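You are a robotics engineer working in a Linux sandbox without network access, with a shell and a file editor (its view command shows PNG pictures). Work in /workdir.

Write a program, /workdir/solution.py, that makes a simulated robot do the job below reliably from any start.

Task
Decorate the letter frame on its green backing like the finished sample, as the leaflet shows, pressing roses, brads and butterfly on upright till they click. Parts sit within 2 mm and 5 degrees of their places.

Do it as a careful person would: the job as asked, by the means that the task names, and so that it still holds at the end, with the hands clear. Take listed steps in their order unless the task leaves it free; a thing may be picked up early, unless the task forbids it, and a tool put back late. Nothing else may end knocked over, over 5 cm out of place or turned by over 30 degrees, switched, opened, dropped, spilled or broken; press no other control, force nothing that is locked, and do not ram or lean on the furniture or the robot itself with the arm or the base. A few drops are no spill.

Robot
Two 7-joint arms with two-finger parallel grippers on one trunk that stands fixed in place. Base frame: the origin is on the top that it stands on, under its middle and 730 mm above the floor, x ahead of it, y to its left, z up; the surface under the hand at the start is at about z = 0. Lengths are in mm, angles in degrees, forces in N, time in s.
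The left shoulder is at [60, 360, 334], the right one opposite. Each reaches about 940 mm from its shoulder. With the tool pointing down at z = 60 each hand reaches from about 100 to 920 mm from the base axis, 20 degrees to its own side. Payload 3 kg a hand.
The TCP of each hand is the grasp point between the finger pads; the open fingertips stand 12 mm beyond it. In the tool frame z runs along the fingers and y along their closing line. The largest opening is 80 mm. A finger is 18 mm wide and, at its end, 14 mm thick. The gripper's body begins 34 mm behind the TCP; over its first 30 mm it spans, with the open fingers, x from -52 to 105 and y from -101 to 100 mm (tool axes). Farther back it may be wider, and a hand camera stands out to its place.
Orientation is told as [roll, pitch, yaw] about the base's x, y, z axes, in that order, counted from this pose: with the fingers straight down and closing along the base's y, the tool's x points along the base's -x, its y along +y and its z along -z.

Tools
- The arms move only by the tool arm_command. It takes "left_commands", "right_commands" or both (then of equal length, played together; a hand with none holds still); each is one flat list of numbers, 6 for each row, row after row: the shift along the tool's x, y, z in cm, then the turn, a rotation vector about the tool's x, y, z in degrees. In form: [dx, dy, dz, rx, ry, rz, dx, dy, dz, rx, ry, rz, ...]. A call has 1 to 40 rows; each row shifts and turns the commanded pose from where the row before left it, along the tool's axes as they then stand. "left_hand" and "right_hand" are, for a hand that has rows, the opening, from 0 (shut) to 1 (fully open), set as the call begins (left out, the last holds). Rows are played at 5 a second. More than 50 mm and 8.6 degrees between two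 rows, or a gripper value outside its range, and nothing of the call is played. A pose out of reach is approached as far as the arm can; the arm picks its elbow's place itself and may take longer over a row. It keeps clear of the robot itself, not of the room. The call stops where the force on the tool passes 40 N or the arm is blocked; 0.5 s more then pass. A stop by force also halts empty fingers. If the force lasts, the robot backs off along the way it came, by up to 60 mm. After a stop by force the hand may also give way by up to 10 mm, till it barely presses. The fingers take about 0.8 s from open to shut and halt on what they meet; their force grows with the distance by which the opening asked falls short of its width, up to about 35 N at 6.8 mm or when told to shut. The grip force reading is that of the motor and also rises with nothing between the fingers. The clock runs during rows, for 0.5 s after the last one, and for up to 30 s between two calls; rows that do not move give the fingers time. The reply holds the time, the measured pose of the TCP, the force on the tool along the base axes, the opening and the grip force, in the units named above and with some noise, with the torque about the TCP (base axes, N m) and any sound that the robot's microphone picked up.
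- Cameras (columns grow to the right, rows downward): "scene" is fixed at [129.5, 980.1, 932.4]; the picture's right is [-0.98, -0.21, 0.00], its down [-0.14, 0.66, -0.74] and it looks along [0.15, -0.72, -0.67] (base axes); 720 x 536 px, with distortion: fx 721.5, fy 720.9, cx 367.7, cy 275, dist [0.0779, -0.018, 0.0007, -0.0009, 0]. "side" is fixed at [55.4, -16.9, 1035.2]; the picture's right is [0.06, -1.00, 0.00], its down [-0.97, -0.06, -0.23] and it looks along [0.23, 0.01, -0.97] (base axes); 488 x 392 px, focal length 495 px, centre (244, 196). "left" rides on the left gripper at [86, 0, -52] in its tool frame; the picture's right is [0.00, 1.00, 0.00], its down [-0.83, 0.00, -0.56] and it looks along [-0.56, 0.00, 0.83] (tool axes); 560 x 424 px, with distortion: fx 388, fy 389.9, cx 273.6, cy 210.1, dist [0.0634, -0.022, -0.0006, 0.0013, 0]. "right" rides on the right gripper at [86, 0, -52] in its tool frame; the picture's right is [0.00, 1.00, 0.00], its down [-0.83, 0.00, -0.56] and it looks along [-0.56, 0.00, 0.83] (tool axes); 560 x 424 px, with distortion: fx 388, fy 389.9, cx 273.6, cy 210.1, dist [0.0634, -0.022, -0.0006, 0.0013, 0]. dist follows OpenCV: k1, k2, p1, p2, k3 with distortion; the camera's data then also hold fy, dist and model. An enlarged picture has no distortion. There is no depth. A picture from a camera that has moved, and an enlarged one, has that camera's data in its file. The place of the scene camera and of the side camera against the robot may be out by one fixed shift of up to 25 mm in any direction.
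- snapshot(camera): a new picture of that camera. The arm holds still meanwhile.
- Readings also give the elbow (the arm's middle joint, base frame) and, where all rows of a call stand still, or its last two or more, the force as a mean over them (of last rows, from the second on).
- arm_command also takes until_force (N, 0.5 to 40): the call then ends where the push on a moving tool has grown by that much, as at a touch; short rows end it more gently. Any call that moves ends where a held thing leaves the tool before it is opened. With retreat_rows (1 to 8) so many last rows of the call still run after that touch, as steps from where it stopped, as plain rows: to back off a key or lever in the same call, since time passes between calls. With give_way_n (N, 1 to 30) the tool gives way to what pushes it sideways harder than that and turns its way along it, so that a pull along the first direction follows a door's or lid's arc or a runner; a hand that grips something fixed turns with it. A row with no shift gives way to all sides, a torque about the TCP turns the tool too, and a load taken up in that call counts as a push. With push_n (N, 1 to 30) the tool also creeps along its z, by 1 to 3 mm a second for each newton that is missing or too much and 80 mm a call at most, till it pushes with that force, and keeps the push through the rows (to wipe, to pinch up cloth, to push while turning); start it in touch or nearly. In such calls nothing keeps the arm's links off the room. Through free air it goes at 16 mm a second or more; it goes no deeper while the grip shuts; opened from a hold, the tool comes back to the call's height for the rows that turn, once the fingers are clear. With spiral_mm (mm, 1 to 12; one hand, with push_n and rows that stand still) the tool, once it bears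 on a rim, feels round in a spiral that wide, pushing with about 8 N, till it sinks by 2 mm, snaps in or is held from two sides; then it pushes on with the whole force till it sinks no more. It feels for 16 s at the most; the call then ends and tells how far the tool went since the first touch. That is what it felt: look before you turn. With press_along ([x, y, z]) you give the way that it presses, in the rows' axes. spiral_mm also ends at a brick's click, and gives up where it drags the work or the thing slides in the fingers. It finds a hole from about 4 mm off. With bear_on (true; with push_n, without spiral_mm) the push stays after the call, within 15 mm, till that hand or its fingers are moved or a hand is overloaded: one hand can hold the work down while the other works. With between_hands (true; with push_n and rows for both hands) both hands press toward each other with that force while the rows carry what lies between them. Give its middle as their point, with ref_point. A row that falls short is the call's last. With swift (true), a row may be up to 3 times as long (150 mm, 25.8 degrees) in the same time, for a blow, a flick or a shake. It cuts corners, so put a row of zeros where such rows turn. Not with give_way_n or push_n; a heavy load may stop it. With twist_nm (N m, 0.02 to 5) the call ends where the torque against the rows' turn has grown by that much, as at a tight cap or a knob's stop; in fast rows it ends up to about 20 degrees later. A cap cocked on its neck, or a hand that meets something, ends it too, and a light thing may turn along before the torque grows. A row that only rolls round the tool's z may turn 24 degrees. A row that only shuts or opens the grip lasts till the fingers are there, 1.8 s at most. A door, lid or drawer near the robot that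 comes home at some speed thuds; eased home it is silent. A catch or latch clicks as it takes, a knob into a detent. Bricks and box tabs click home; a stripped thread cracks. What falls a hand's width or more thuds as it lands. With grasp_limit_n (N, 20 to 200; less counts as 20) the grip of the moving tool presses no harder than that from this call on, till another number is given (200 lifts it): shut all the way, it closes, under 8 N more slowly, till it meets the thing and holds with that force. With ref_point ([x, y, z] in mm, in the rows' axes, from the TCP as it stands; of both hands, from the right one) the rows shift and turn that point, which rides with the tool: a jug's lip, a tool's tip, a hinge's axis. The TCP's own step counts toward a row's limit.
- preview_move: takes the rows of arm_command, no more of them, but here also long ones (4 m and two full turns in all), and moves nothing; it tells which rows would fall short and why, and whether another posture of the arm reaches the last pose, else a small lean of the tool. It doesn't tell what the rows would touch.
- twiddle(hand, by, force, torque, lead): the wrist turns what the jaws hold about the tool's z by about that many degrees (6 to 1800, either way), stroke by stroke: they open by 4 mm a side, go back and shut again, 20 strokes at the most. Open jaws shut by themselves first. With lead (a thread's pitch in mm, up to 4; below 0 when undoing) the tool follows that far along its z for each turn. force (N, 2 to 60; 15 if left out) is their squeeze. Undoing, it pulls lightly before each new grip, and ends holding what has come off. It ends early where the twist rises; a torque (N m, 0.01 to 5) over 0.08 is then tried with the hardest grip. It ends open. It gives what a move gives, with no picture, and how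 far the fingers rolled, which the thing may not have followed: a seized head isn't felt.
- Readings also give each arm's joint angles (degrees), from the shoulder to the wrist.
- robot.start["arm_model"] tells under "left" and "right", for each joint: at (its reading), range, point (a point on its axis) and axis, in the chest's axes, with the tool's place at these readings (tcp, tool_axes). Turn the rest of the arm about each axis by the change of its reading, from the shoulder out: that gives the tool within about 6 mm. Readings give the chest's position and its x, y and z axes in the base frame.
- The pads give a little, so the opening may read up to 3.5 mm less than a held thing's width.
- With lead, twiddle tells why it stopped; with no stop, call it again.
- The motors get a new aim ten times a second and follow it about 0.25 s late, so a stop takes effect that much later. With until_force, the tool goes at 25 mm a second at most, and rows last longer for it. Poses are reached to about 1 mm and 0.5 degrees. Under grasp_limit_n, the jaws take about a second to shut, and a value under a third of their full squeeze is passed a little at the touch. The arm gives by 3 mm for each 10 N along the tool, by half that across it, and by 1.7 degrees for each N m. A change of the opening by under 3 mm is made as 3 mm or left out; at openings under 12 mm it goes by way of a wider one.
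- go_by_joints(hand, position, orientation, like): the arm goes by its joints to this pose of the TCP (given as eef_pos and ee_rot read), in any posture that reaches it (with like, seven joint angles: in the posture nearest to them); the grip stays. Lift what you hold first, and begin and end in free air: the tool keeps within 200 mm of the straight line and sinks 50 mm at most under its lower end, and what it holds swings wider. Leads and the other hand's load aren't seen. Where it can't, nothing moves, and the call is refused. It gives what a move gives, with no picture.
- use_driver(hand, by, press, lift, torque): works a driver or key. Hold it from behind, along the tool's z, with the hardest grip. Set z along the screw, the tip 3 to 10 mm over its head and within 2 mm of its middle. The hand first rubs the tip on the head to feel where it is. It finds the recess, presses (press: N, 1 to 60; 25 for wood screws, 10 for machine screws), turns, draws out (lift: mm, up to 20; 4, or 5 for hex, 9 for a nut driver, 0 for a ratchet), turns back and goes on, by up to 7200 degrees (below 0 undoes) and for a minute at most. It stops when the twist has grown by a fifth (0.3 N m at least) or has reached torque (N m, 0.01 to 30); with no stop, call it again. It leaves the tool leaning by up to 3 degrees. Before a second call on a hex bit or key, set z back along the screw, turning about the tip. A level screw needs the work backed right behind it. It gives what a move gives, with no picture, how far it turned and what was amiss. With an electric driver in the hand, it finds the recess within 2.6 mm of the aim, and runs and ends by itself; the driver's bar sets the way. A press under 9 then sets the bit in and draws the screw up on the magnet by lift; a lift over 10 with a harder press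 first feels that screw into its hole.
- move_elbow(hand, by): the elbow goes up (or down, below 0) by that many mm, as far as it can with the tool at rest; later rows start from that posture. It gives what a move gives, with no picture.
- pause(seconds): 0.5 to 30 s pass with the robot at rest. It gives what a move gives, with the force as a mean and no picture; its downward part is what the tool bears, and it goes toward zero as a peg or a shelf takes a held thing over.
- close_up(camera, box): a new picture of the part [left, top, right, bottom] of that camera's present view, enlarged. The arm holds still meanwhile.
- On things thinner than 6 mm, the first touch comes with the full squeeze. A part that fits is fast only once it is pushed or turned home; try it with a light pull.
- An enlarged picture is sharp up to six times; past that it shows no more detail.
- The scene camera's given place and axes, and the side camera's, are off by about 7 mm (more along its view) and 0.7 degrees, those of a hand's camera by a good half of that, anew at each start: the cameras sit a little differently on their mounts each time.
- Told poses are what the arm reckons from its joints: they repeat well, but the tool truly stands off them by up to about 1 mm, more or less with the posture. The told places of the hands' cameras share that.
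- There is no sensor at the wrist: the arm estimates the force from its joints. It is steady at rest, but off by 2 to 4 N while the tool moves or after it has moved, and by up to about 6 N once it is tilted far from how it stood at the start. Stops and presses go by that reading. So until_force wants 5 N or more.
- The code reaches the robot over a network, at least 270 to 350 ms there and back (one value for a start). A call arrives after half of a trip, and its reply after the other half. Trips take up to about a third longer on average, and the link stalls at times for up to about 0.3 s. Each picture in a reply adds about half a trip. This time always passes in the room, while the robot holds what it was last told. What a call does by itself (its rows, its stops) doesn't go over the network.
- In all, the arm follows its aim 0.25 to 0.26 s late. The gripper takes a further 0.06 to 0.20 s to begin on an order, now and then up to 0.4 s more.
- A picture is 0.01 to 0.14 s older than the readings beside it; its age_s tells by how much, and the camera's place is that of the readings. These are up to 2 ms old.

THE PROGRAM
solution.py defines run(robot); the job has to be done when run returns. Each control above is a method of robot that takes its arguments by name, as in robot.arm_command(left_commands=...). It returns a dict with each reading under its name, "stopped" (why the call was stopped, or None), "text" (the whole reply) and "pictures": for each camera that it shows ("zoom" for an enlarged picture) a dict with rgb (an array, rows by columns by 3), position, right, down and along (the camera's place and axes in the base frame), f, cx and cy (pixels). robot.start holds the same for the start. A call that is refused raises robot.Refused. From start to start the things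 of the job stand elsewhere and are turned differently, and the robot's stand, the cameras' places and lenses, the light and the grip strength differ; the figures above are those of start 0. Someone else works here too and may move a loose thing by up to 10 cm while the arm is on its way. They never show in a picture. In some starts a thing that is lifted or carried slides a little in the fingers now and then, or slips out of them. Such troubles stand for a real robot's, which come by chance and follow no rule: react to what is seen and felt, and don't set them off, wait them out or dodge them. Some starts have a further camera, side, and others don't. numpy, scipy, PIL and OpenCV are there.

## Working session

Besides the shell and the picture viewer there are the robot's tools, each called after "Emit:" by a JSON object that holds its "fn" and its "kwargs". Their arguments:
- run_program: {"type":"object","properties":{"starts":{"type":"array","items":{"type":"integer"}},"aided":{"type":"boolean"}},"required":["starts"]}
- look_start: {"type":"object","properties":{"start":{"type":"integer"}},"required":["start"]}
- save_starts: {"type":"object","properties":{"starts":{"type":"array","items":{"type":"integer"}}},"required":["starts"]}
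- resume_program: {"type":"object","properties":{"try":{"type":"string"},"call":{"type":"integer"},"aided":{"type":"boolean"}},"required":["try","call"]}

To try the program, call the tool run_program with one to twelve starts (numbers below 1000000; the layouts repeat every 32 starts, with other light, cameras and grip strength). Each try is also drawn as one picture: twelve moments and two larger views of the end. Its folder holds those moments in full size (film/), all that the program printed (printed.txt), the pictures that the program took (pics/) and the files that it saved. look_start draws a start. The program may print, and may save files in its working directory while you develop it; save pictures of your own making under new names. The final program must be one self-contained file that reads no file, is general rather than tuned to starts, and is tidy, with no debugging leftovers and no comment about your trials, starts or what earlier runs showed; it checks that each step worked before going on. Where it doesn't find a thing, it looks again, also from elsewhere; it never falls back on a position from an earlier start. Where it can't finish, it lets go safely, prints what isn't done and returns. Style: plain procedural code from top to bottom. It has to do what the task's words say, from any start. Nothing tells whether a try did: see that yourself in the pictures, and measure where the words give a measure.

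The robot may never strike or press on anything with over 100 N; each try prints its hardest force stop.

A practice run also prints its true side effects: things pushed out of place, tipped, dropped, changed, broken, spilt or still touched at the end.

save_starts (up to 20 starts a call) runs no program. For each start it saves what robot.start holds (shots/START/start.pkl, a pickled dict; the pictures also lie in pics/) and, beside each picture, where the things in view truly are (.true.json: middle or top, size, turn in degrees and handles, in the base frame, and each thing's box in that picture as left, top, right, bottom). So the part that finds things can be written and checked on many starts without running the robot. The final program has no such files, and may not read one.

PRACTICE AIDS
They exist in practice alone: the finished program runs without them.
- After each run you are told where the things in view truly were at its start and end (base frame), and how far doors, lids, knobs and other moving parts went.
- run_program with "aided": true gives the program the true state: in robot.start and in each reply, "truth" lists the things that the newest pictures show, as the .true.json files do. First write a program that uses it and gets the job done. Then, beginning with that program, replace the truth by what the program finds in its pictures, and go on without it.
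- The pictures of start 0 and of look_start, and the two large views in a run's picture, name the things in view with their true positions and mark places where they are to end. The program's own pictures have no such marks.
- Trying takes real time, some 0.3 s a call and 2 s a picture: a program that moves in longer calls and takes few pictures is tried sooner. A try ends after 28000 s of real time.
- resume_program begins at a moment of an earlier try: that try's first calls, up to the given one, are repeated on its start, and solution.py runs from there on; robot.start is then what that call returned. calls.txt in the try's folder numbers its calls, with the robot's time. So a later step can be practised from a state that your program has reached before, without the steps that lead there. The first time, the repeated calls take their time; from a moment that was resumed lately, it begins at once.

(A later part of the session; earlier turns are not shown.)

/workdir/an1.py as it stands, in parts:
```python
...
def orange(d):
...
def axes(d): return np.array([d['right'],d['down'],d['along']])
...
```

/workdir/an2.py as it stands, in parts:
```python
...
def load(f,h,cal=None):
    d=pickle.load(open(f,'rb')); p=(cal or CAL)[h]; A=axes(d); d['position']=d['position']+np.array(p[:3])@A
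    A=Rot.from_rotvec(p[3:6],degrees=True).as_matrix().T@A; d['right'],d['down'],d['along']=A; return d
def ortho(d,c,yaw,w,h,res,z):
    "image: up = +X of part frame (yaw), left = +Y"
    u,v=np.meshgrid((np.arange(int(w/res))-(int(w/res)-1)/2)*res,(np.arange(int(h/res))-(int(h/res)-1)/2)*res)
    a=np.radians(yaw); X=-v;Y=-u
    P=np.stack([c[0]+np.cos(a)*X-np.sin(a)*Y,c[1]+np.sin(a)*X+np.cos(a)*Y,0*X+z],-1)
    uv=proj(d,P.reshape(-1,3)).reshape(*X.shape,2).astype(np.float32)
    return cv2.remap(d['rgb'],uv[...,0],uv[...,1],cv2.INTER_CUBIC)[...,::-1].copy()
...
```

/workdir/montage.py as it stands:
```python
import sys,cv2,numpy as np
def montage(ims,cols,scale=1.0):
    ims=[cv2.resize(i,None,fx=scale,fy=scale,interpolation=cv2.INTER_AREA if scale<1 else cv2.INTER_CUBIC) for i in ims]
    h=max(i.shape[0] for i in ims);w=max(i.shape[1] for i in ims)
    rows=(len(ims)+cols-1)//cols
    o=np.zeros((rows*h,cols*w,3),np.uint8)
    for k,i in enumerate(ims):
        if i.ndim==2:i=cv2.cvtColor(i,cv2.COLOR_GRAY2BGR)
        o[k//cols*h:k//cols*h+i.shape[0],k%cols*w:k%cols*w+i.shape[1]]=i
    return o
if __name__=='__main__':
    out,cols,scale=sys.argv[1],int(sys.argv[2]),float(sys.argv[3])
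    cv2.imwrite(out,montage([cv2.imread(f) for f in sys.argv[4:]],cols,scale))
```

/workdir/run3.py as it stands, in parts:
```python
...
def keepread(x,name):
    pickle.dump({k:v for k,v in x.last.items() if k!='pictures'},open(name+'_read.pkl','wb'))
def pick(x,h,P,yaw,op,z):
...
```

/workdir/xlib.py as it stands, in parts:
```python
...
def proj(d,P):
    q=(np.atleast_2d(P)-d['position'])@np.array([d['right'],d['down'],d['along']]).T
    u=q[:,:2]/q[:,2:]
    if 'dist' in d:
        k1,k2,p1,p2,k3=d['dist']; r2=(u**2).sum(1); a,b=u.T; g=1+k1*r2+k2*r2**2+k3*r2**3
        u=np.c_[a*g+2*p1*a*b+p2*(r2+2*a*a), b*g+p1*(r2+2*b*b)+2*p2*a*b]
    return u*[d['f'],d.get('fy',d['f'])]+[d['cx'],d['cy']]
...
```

Emit:
{"fn": "run_program", "kwargs": {"starts": [0], "aided": true}}

```text
start 0: the program ran to its end; ended at 332 s after 187 calls; force stops 4, the hardest at 92 N; side effects: lf leaves0 broken; picture: runs/005_start0/film.png
truly, at the start (base frame, mm): crackled frame middle [427.0, 317.0, 17.0], turned -83.0 degrees; dotted letter middle [441.0, -170.0, 13.0], turned -102.0 degrees; curled swirl middle [195.0, -358.0, 8.0], turned 145.0 degrees; long swirl middle [442.0, -316.0, 11.0], turned 174.0 degrees; leaf collar middle [339.0, -172.0, 10.0], turned 120.0 degrees; leaf collar middle [365.0, -266.0, 10.0], turned -165.0 degrees; cream frame rose middle [343.0, -358.0, 16.0], turned 39.0 degrees; pink frame rose middle [275.0, -325.0, 16.0], turned -90.0 degrees; teal frame rose middle [213.0, -116.0, 15.0], turned 84.0 degrees; teal frame rose middle [268.0, -154.0, 15.0], turned -15.0 degrees; teal frame rose middle [157.0, -256.0, 9.0], turned 135.0 degrees; bronze butterfly middle [333.0, 165.0, 13.0], turned 80.0 degrees; brass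 letter brad middle [292.0, 273.0, 12.0], turned 157.0 degrees; steel letter brad middle [258.0, 118.0, 12.0], turned 174.0 degrees; steel letter brad middle [160.0, 29.0, 6.0], turned -63.0 degrees; pearl brad middle [231.0, 176.0, 14.0], turned -19.0 degrees
truly, at the end (base frame, mm): crackled frame middle [426.0, 311.0, 17.0], turned -83.0 degrees; dotted letter middle [442.0, -176.0, 13.0], turned -102.0 degrees; curled swirl middle [196.0, -364.0, 8.0], turned 142.0 degrees; long swirl middle [435.0, -321.0, 11.0], turned 174.0 degrees; leaf collar middle [340.0, -179.0, 10.0], turned 120.0 degrees; leaf collar middle [366.0, -272.0, 10.0], turned -165.0 degrees; cream frame rose middle [344.0, -364.0, 16.0], turned 39.0 degrees; pink frame rose middle [276.0, -331.0, 16.0], turned -90.0 degrees; teal frame rose middle [213.0, -122.0, 15.0], turned 84.0 degrees; teal frame rose middle [268.0, -160.0, 15.0], turned -15.0 degrees; teal frame rose middle [157.0, -256.0, 9.0], turned 135.0 degrees; bronze butterfly middle [332.0, 159.0, 13.0], turned 80.0 degrees; brass letter brad middle [291.0, 267.0, 12.0], turned 157.0 degrees; steel letter brad middle [258.0, 111.0, 12.0], turned 173.0 degrees; steel letter brad middle [160.0, 29.0, 6.0], turned -63.0 degrees; pearl brad middle [230.0, 175.0, 14.0], turned -19.0 degrees
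e on the tool passed its limit at 46 N (the readings are from after the stop); the commanded pose is now the measured one
t 285.2 left goal [258. 118.  20.] [0. 0. 0.] got [258.3, 117.4, 24.1] [0.2, 0.2, 0.2] F [-1.1, -0.2, 2.6] op 17.0 18.1 J [19, 18, 16, 161, -67, 5, 101]
t 289.8 left goal [258 118 130] [0. 0. 0.] got [258.1, 115.6, 129.8] [-0.2, 0.0, 0.1] F [-0.6, -1.2, -0.2] op 40.0 0.0 J [4, -22, 59, 169, 42, 29, 23]
t 291.4 left goal [231 176 110] [0. 0. 0.] got [234.7, 168.0, 111.7] [-0.2, -0.1, 0.1] F [0.1, -0.8, 1.7] op 34.9 0.2 J [-9, -66, 88, 174, 85, 66, -2]
t 293.6 left goal [231.  176.   19.5] [0. 0. 0.] got [231.2, 176.7, 20.4] [-0.1, 0.0, 0.1] F [-0.5, 0.0, 2.2] op 34.9 0.0 J [-24, -63, 114, 169, 108, 59, -12]
grip 12.8 20.3 [-0.7, -0.4, 2.0]
t 298.7 left goal [231 176 110] [0. 0. 0.] got [231.9, 175.3, 85.7] [-0.2, 0.0, 0.1] F [-1.2, -1.3, -0.1] op 12.8 20.9 J [-12, -60, 94, 174, 91, 59, -5]
t 302.4 left goal [380.  40. 260.] [0. 0. 0.] got [379.7, 38.9, 259.1] [0.1, 0.1, -0.4] F [-1.9, 0.0, 0.8] op 12.8 20.3 J [-40, -58, 76, 137, 58, 76, 2]
t 307.3 left goal [380.  40. 260.] [  0.   0. -90.] got [379.8, 39.8, 260.6] [0.0, 0.3, -89.8] F [-0.6, -0.4, 0.8] op 12.8 20.2 J [-33, -41, 74, 139, 45, 64, -78]
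t 313.0 left goal [380.  40. 260.] [-90.   0.   0.] got [380.2, 39.6, 260.8] [-90.2, 0.0, -0.2] F [0.4, -6.5, 1.7] op 12.8 20.3 J [-35, -4, 56, 158, 111, 84, -65]
t 316.3 left goal [380.  40. 260.] [-60.   0.   0.] got [379.7, 40.3, 260.0] [-60.1, 0.0, 0.0] F [0.1, -5.0, 2.0] op 12.8 20.2 J [-30, -30, 60, 156, 104, 71, -40]
t 319.8 left goal [380.  40. 260.] [0. 0. 0.] got [379.5, 40.9, 260.1] [0.1, 0.2, -0.1] F [0.2, -0.8, 1.3] op 12.8 20.5 J [-38, -52, 75, 138, 54, 71, 5]
t 322.4 left goal [231 176 110] [0. 0. 0.] got [236.5, 170.7, 112.8] [0.2, 0.0, 0.0] F [-0.7, -0.7, 1.7] op 12.8 20.2 J [-10, -80, 91, 174, 90, 80, -3]
t 324.7 left goal [231. 176.  20.] [0. 0. 0.] got [230.5, 175.2, 20.0] [0.2, 0.0, -0.1] F [-1.2, -0.8, 2.9] op 12.8 20.6 J [-17, -77, 115, 170, 112, 72, -7]
t 328.4 left goal [231 176 130] [0. 0. 0.] got [232.0, 175.1, 88.9] [0.2, 0.1, -0.1] F [-1.5, -1.0, 0.2] op 34.6 0.0 J [-12, -62, 94, 174, 90, 62, -4]
t 329.4 left goal [400 350 330] [0. 0. 0.] got [236.4, 177.4, 92.7] [0.2, 0.0, -0.1] F [-0.7, -0.8, 0.5] op 34.6 0.1 J [-12, -66, 93, 174, 90, 66, -5]
t 331.7 right goal [ 155.8 -185.6  305.9] [  0. -20. 130.] got [174.9, -180.4, 304.8] [-1.3, -22.6, 127.1] F [0.3, 0.1, -0.3] op 45.4 0.1 J [6, -82, 25, 174, 46, 97, -117]
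```

```bash
cd /workdir; d=runs/005_start0; grep -n -B2 -A1 -E 'STOP' $d/printed.txt | cut -c1-230; grep -n -B1 -A1 grip $d/printed.txt | cut -c1-200 | sed 's/ J .*//' ; python3 montage.py v/a.png 5 0.7 $d/hand_{0,1,2,3,4}.png $d/hand_{0,1,2,3,4}z.png
```

```text
22-t 74.0 right goal [ 441 -170  130] [  0.   0. -12.] got [441.3, -170.2, 129.7] [-0.1, -0.2, -11.9] F [-1.4, -1.7, 0.0] op 70.1 0.2 J [-8, 3, 34, 152, -4, 26, 41]
23-t 77.2 right goal [ 452 -316  110] [  0.   0. -96.] got [451.6, -316.3, 109.5] [-0.2, 0.0, -96.3] F [-1.3, 0.9, -0.6] op 40.0 0.1 J [-14, 2, 20, 157, -2, 21, 104]
24:STOPPED stopped in row 6 (right hand): the force on the tool passed its limit at 92 N (the readings are from after the stop); the commanded pose is now the measured one
25-t 79.2 right goal [ 452.  -316.    19.5] [  0.   0. -96.] got [452.1, -315.2, 28.1] [-0.3, 0.0, -96.2] F [-0.4, -0.2, 0.6] op 40.0 0.1 J [-2, 19, 5, 154, -13, 8, 112]
--
32-t 107.7 right goal [380. -40. 260.] [0. 0. 0.] got [380.4, -40.2, 259.7] [-0.3, -0.2, 0.1] F [-0.4, 0.2, -1.7] op 0.0 19.0 J [19, -12, 26, 142, 6, 49, 40]
33-t 111.3 right goal [ 452 -316  110] [  0.   0. -96.] got [451.7, -315.1, 109.1] [-0.3, 0.3, -95.8] F [-0.6, -0.8, 3.0] op 0.0 19.8 J [-8, 2, 14, 157, -1, 21, 103]
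34:STOPPED stopped in row 6 (right hand): the force on the tool passed its limit at 62 N (the readings are from after the stop); the commanded pose is now the measured one
35-t 113.3 right goal [ 452. -316.   20.] [  0.   0. -96.] got [451.7, -315.9, 28.2] [-0.4, -0.1, -96.2] F [1.3, 0.1, 3.2] op 0.0 0.2 J [3, 19, 2, 154, -5, 8, 106]
--
75-t 250.0 left goal [333 165 130] [  0.   0. -10.] got [332.1, 165.7, 129.9] [-0.1, -0.2, -10.2] F [-0.7, -0.7, -0.1] op 75.5 0.1 J [10, -12, 29, 168, 15, 23, 15]
76-t 251.7 left goal [258 118 110] [0. 0. 0.] got [258.2, 117.9, 110.0] [0.4, -0.1, 0.1] F [-0.1, -0.9, 1.2] op 50.6 0.1 J [17, -11, 40, 171, 21, 19, 37]
77:STOPPED stopped in row 6 (left hand): the force on the tool passed its limit at 80 N (the readings are from after the stop); the commanded pose is now the measured one
78-t 253.8 left goal [258.  118.   19.5] [0. 0. 0.] got [257.6, 116.3, 26.4] [-0.4, 0.2, -0.2] F [-1.0, -0.2, 1.3] op 39.4 0.1 J [30, 16, 7, 163, -57, 2, 94]
--
85-t 280.6 left goal [380.  40. 260.] [0. 0. 0.] got [380.8, 39.7, 259.8] [-0.2, -0.4, 0.2] F [-1.2, -1.1, 1.4] op 16.6 20.3 J [-4, -16, 49, 142, 16, 50, 33]
86-t 282.7 left goal [258 118 110] [0. 0. 0.] got [257.0, 118.7, 110.2] [0.1, 0.2, -0.3] F [-0.2, -0.5, 1.1] op 16.6 20.7 J [8, -13, 52, 170, 31, 20, 29]
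87:STOPPED stopped in row 7 (left hand): the force on the tool passed its limit at 46 N (the readings are from after the stop); the commanded pose is now the measured one
88-t 285.2 left goal [258. 118.  20.] [0. 0. 0.] got [258.3, 117.4, 24.1] [0.2, 0.2, 0.2] F [-1.1, -0.2, 2.6] op 17.0 18.1 J [19, 18, 16, 161, -67, 5, 101]
12-t 38.5 right goal [ 441 -170   20] [  0.   0. -12.] got [440.5, -169.6, 19.9] [-0.1, -0.1, -11.9] F [-0.5, -0.5, 1.1] op 70.1 0.0
13:grip 46.1 20.6 [-0.4, -0.5, 1.1]
14-t 44.4 right goal [ 441 -170  110] [  0.   0. -12.] got [440.9, -169.7, 110.1] [0.3, 0.3, -12.2] F [0.2, 0.0, -0.6] op 46.1 20.4
--
25-t 79.2 right goal [ 452.  -316.    19.5] [  0.   0. -96.] got [452.1, -315.2, 28.1] [-0.3, 0.0, -96.2] F [-0.4, -0.2, 0.6] op 40.0 0.1
26:grip 0.0 19.4 [-0.9, -0.4, 0.0]
27-t 85.3 right goal [ 452 -316  110] [  0.   0. -96.] got [452.4, -316.9, 110.1] [-0.2, 0.1, -96.1] F [1.0, -1.5, -0.3] op 0.0 19.5
--
38-t 123.9 right goal [ 339.  -172.    19.5] [ 0.  0. 30.] got [339.3, -172.3, 20.0] [-0.3, 0.0, 30.1] F [1.1, -1.0, 0.7] op 75.2 0.1
39:grip 25.9 16.5 [-0.6, 1.4, 1.3]
40-t 130.8 right goal [ 339 -172  110] [ 0.  0. 30.] got [338.4, -171.5, 109.6] [-0.3, 0.1, 29.7] F [-0.2, -0.9, -0.5] op 19.5 20.1
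--
50-t 165.6 right goal [ 268.  -154.    19.5] [0. 0. 0.] got [268.0, -154.6, 19.4] [-0.1, 0.2, 0.1] F [1.3, -1.2, 0.8] op 45.1 0.1
51:grip 22.4 20.3 [1.3, -1.2, 0.9]
52-t 171.7 right goal [ 268 -154  110] [0. 0. 0.] got [268.4, -153.9, 109.7] [-0.1, 0.2, 0.1] F [0.4, -0.9, -1.4] op 22.4 20.1
--
65-t 214.9 left goal [333.  165.   19.5] [  0.   0. -10.] got [333.6, 165.1, 18.7] [0.1, 0.1, -9.7] F [-0.1, 0.2, 1.7] op 74.9 0.2
66:grip 52.5 20.7 [0.0, 0.2, 1.8]
67-t 220.6 left goal [333 165 110] [  0.   0. -10.] got [332.1, 165.3, 110.2] [-0.2, -0.2, -10.2] F [-0.2, -0.6, 0.3] op 52.5 20.3
--
78-t 253.8 left goal [258.  118.   19.5] [0. 0. 0.] got [257.6, 116.3, 26.4] [-0.4, 0.2, -0.2] F [-1.0, -0.2, 1.3] op 39.4 0.1
79:grip 16.6 20.3 [-1.0, -0.2, 1.5]
80-t 259.7 left goal [258 118 110] [0. 0. 0.] got [258.8, 118.3, 109.9] [0.1, -0.2, 0.2] F [-0.3, -0.1, -0.2] op 16.6 20.3
--
91-t 293.6 left goal [231.  176.   19.5] [0. 0. 0.] got [231.2, 176.7, 20.4] [-0.1, 0.0, 0.1] F [-0.5, 0.0, 2.2] op 34.9 0.0
92:grip 12.8 20.3 [-0.7, -0.4, 2.0]
93-t 298.7 left goal [231 176 110] [0. 0. 0.] got [231.9, 175.3, 85.7] [-0.2, 0.0, 0.1] F [-1.2, -1.3, -0.1] op 12.8 20.9
```

View /workdir/v/a.png

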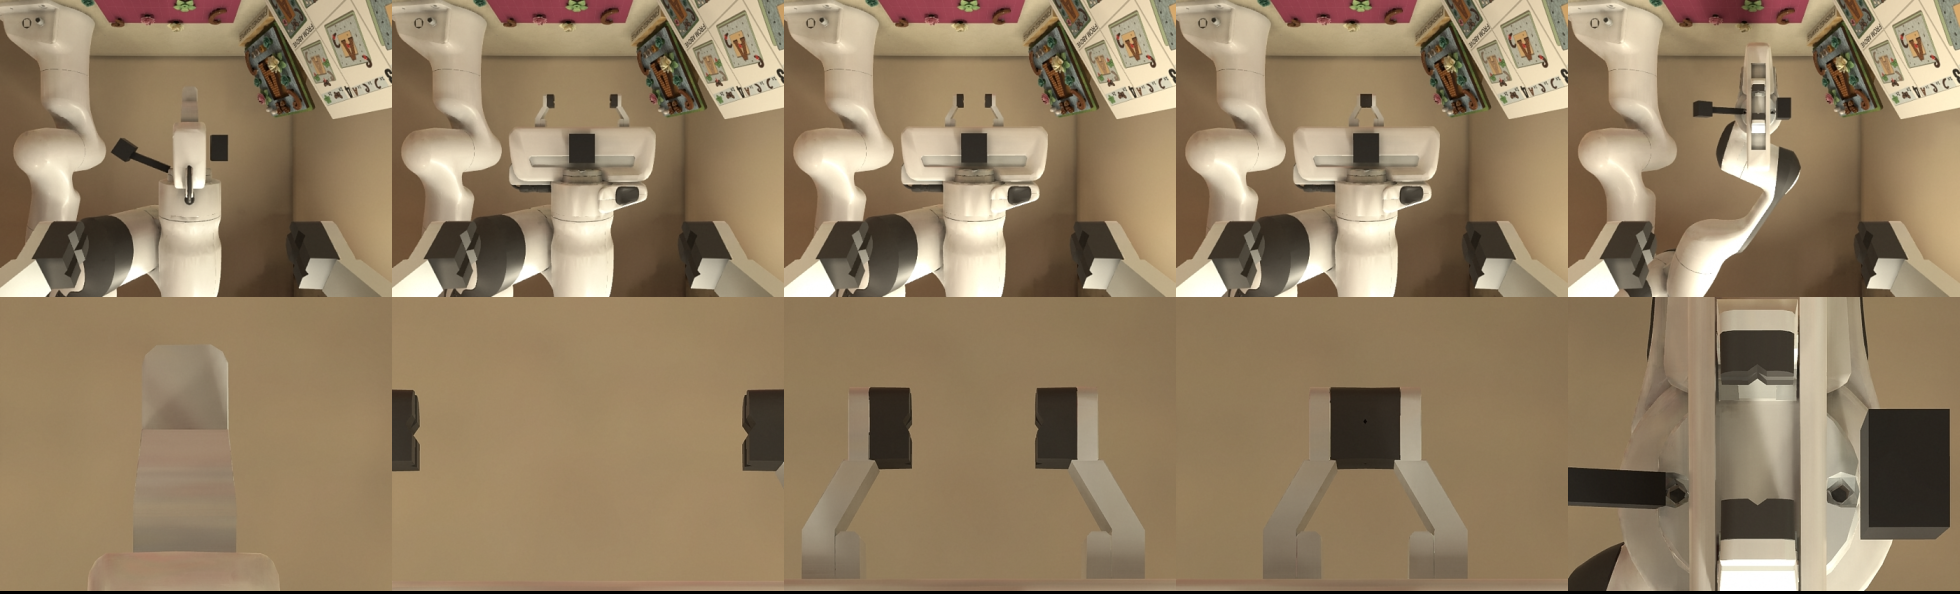

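```bash
cd /workdir; d=runs/005_start0; python3 montage.py v/a.png 5 0.7 $d/{letter,collar,teal,butterfly,e,pearl}_{ownz,0z,1z,2z,3z}.png
```

```text
(no output)
```

View /workdir/v/a.png

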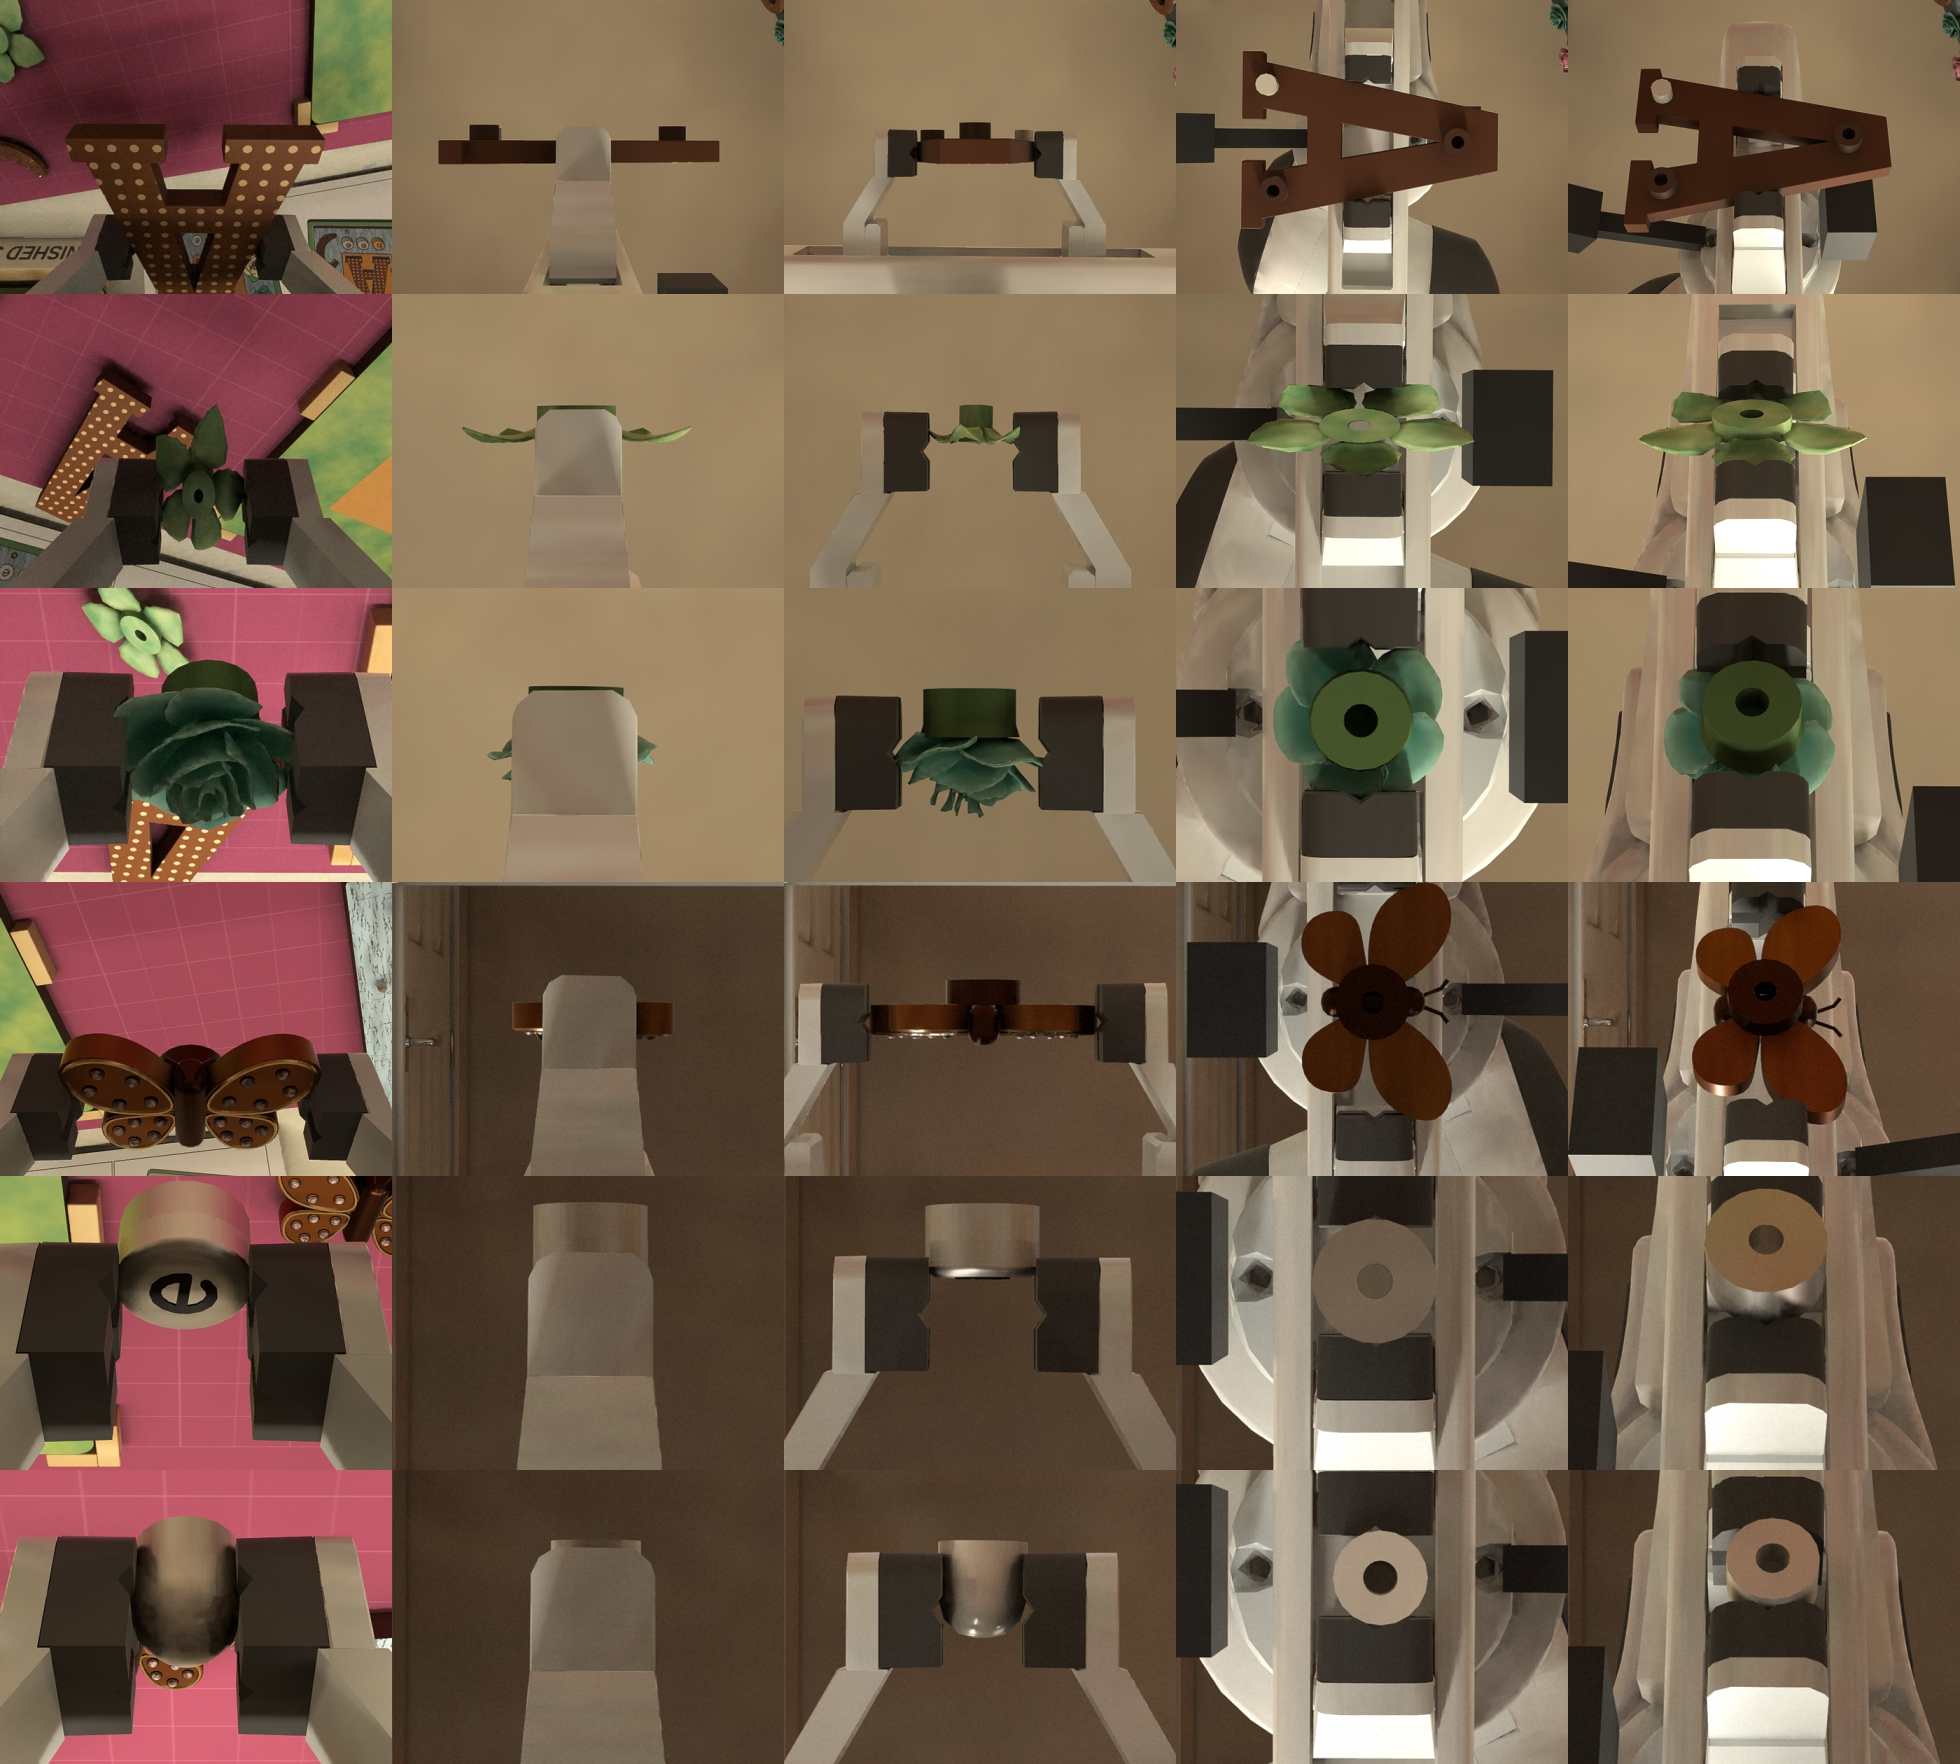

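```bash
cd /workdir
python3 - <<'E'
from an2 import *
ims=[];B=[]
for s in range(32):
    S=pickle.load(open(f'shots/{s}/start.pkl','rb'))
    best=max(('scene','side'),key=lambda c:-S['pictures'][c]['along'][2]); d=S['pictures'][best]
    try: C=orange(d); r=np.c_[C,np.ones(4)]@axes(d); P=d['position']+r*((13.5-d['position'][2])/r[:,2:]); c=P.mean(0)
    except Exception as e: print(s,'no'); continue
    if abs(c[0]-354)>30: print(s,'bad'); continue
    B.append(c[1].round())
    o=ortho(d,(c[0]-354+560,c[1]-220),0,1200,200,2,0)
    for x in (500,520,540): cv2.line(o,(0,int(50-(x-560)/2)),(600,int(50-(x-560)/2)),(255,255,0) if x==500 else (0,255,255))
    for y in (200,-200,-600,-700): cv2.line(o,(int(300-(y+220)/2),0),(int(300-(y+220)/2),15),(0,0,255))
    cv2.putText(o,str(s),(2,14),0,.5,(0,255,255)); ims.append(o)
cv2.imwrite('v/a.png',montage(ims,3)); print(B)
R='runs/005_start0/'
d=load(R+'hand_0.pkl','left'); im=cv2.resize(d['rgb'][...,::-1],None,fx=2,fy=2)
def ln(a,b,col): cv2.polylines(im,[(proj(d,np.linspace(a,b,20))*2).astype(np.int32)],False,col,1)
for z in range(0,301,50): ln([500,-195,z],[750,-195,z],(255,255,0))
for x in range(500,751,50): ln([x,-195,0],[x,-195,300],(255,255,0))
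for z in range(0,401,100): ln([-90,-360,z],[210,-360,z],(0,255,0))
for x in range(-90,211,50): ln([x,-360,0],[x,-360,400],(0,255,0))
for z in range(0,201,20): ln([380-120,-40,260+z-12*(z==0)],[380+60,-40,260+z-12*(z==0)],(0,200,255))
for x in range(-120,61,20): ln([380+x,-40,248],[380+x,-40,460],(0,200,255))
p=load(R+'pole.pkl','right'); im2=cv2.resize(p['rgb'][...,::-1],None,fx=1.5,fy=1.5); im1=im; im=im2; d=p
def ln(a,b,col): cv2.polylines(im,[(proj(d,np.linspace(a,b,20))*1.5).astype(np.int32)],False,col,1)
for z in range(0,201,20): ln([-120,0,z],[80,0,z],(0,200,255))
for x in range(-120,81,20): ln([x,0,0],[x,0,200],(0,200,255) if x else (0,0,255))
cv2.imwrite('v/b.png',montage([im1[::-1,::-1],im2[::-1,::-1]],2,.85))
E
```

```text
2 no
6 bad
8 no
10 no
11 no
13 bad
14 no
16 no
23 no
24 bad
25 no
30 no
31 no
[np.float64(-22.0), np.float64(-185.0), np.float64(-0.0), np.float64(87.0), np.float64(-6.0), np.float64(94.0), np.float64(85.0), np.float64(-205.0), np.float64(-194.0), np.float64(-65.0), np.float64(-1.0), np.float64(77.0), np.float64(97.0), np.float64(94.0), np.float64(4.0), np.float64(93.0), np.float64(55.0), np.float64(-17.0), np.float64(-88.0)]
```

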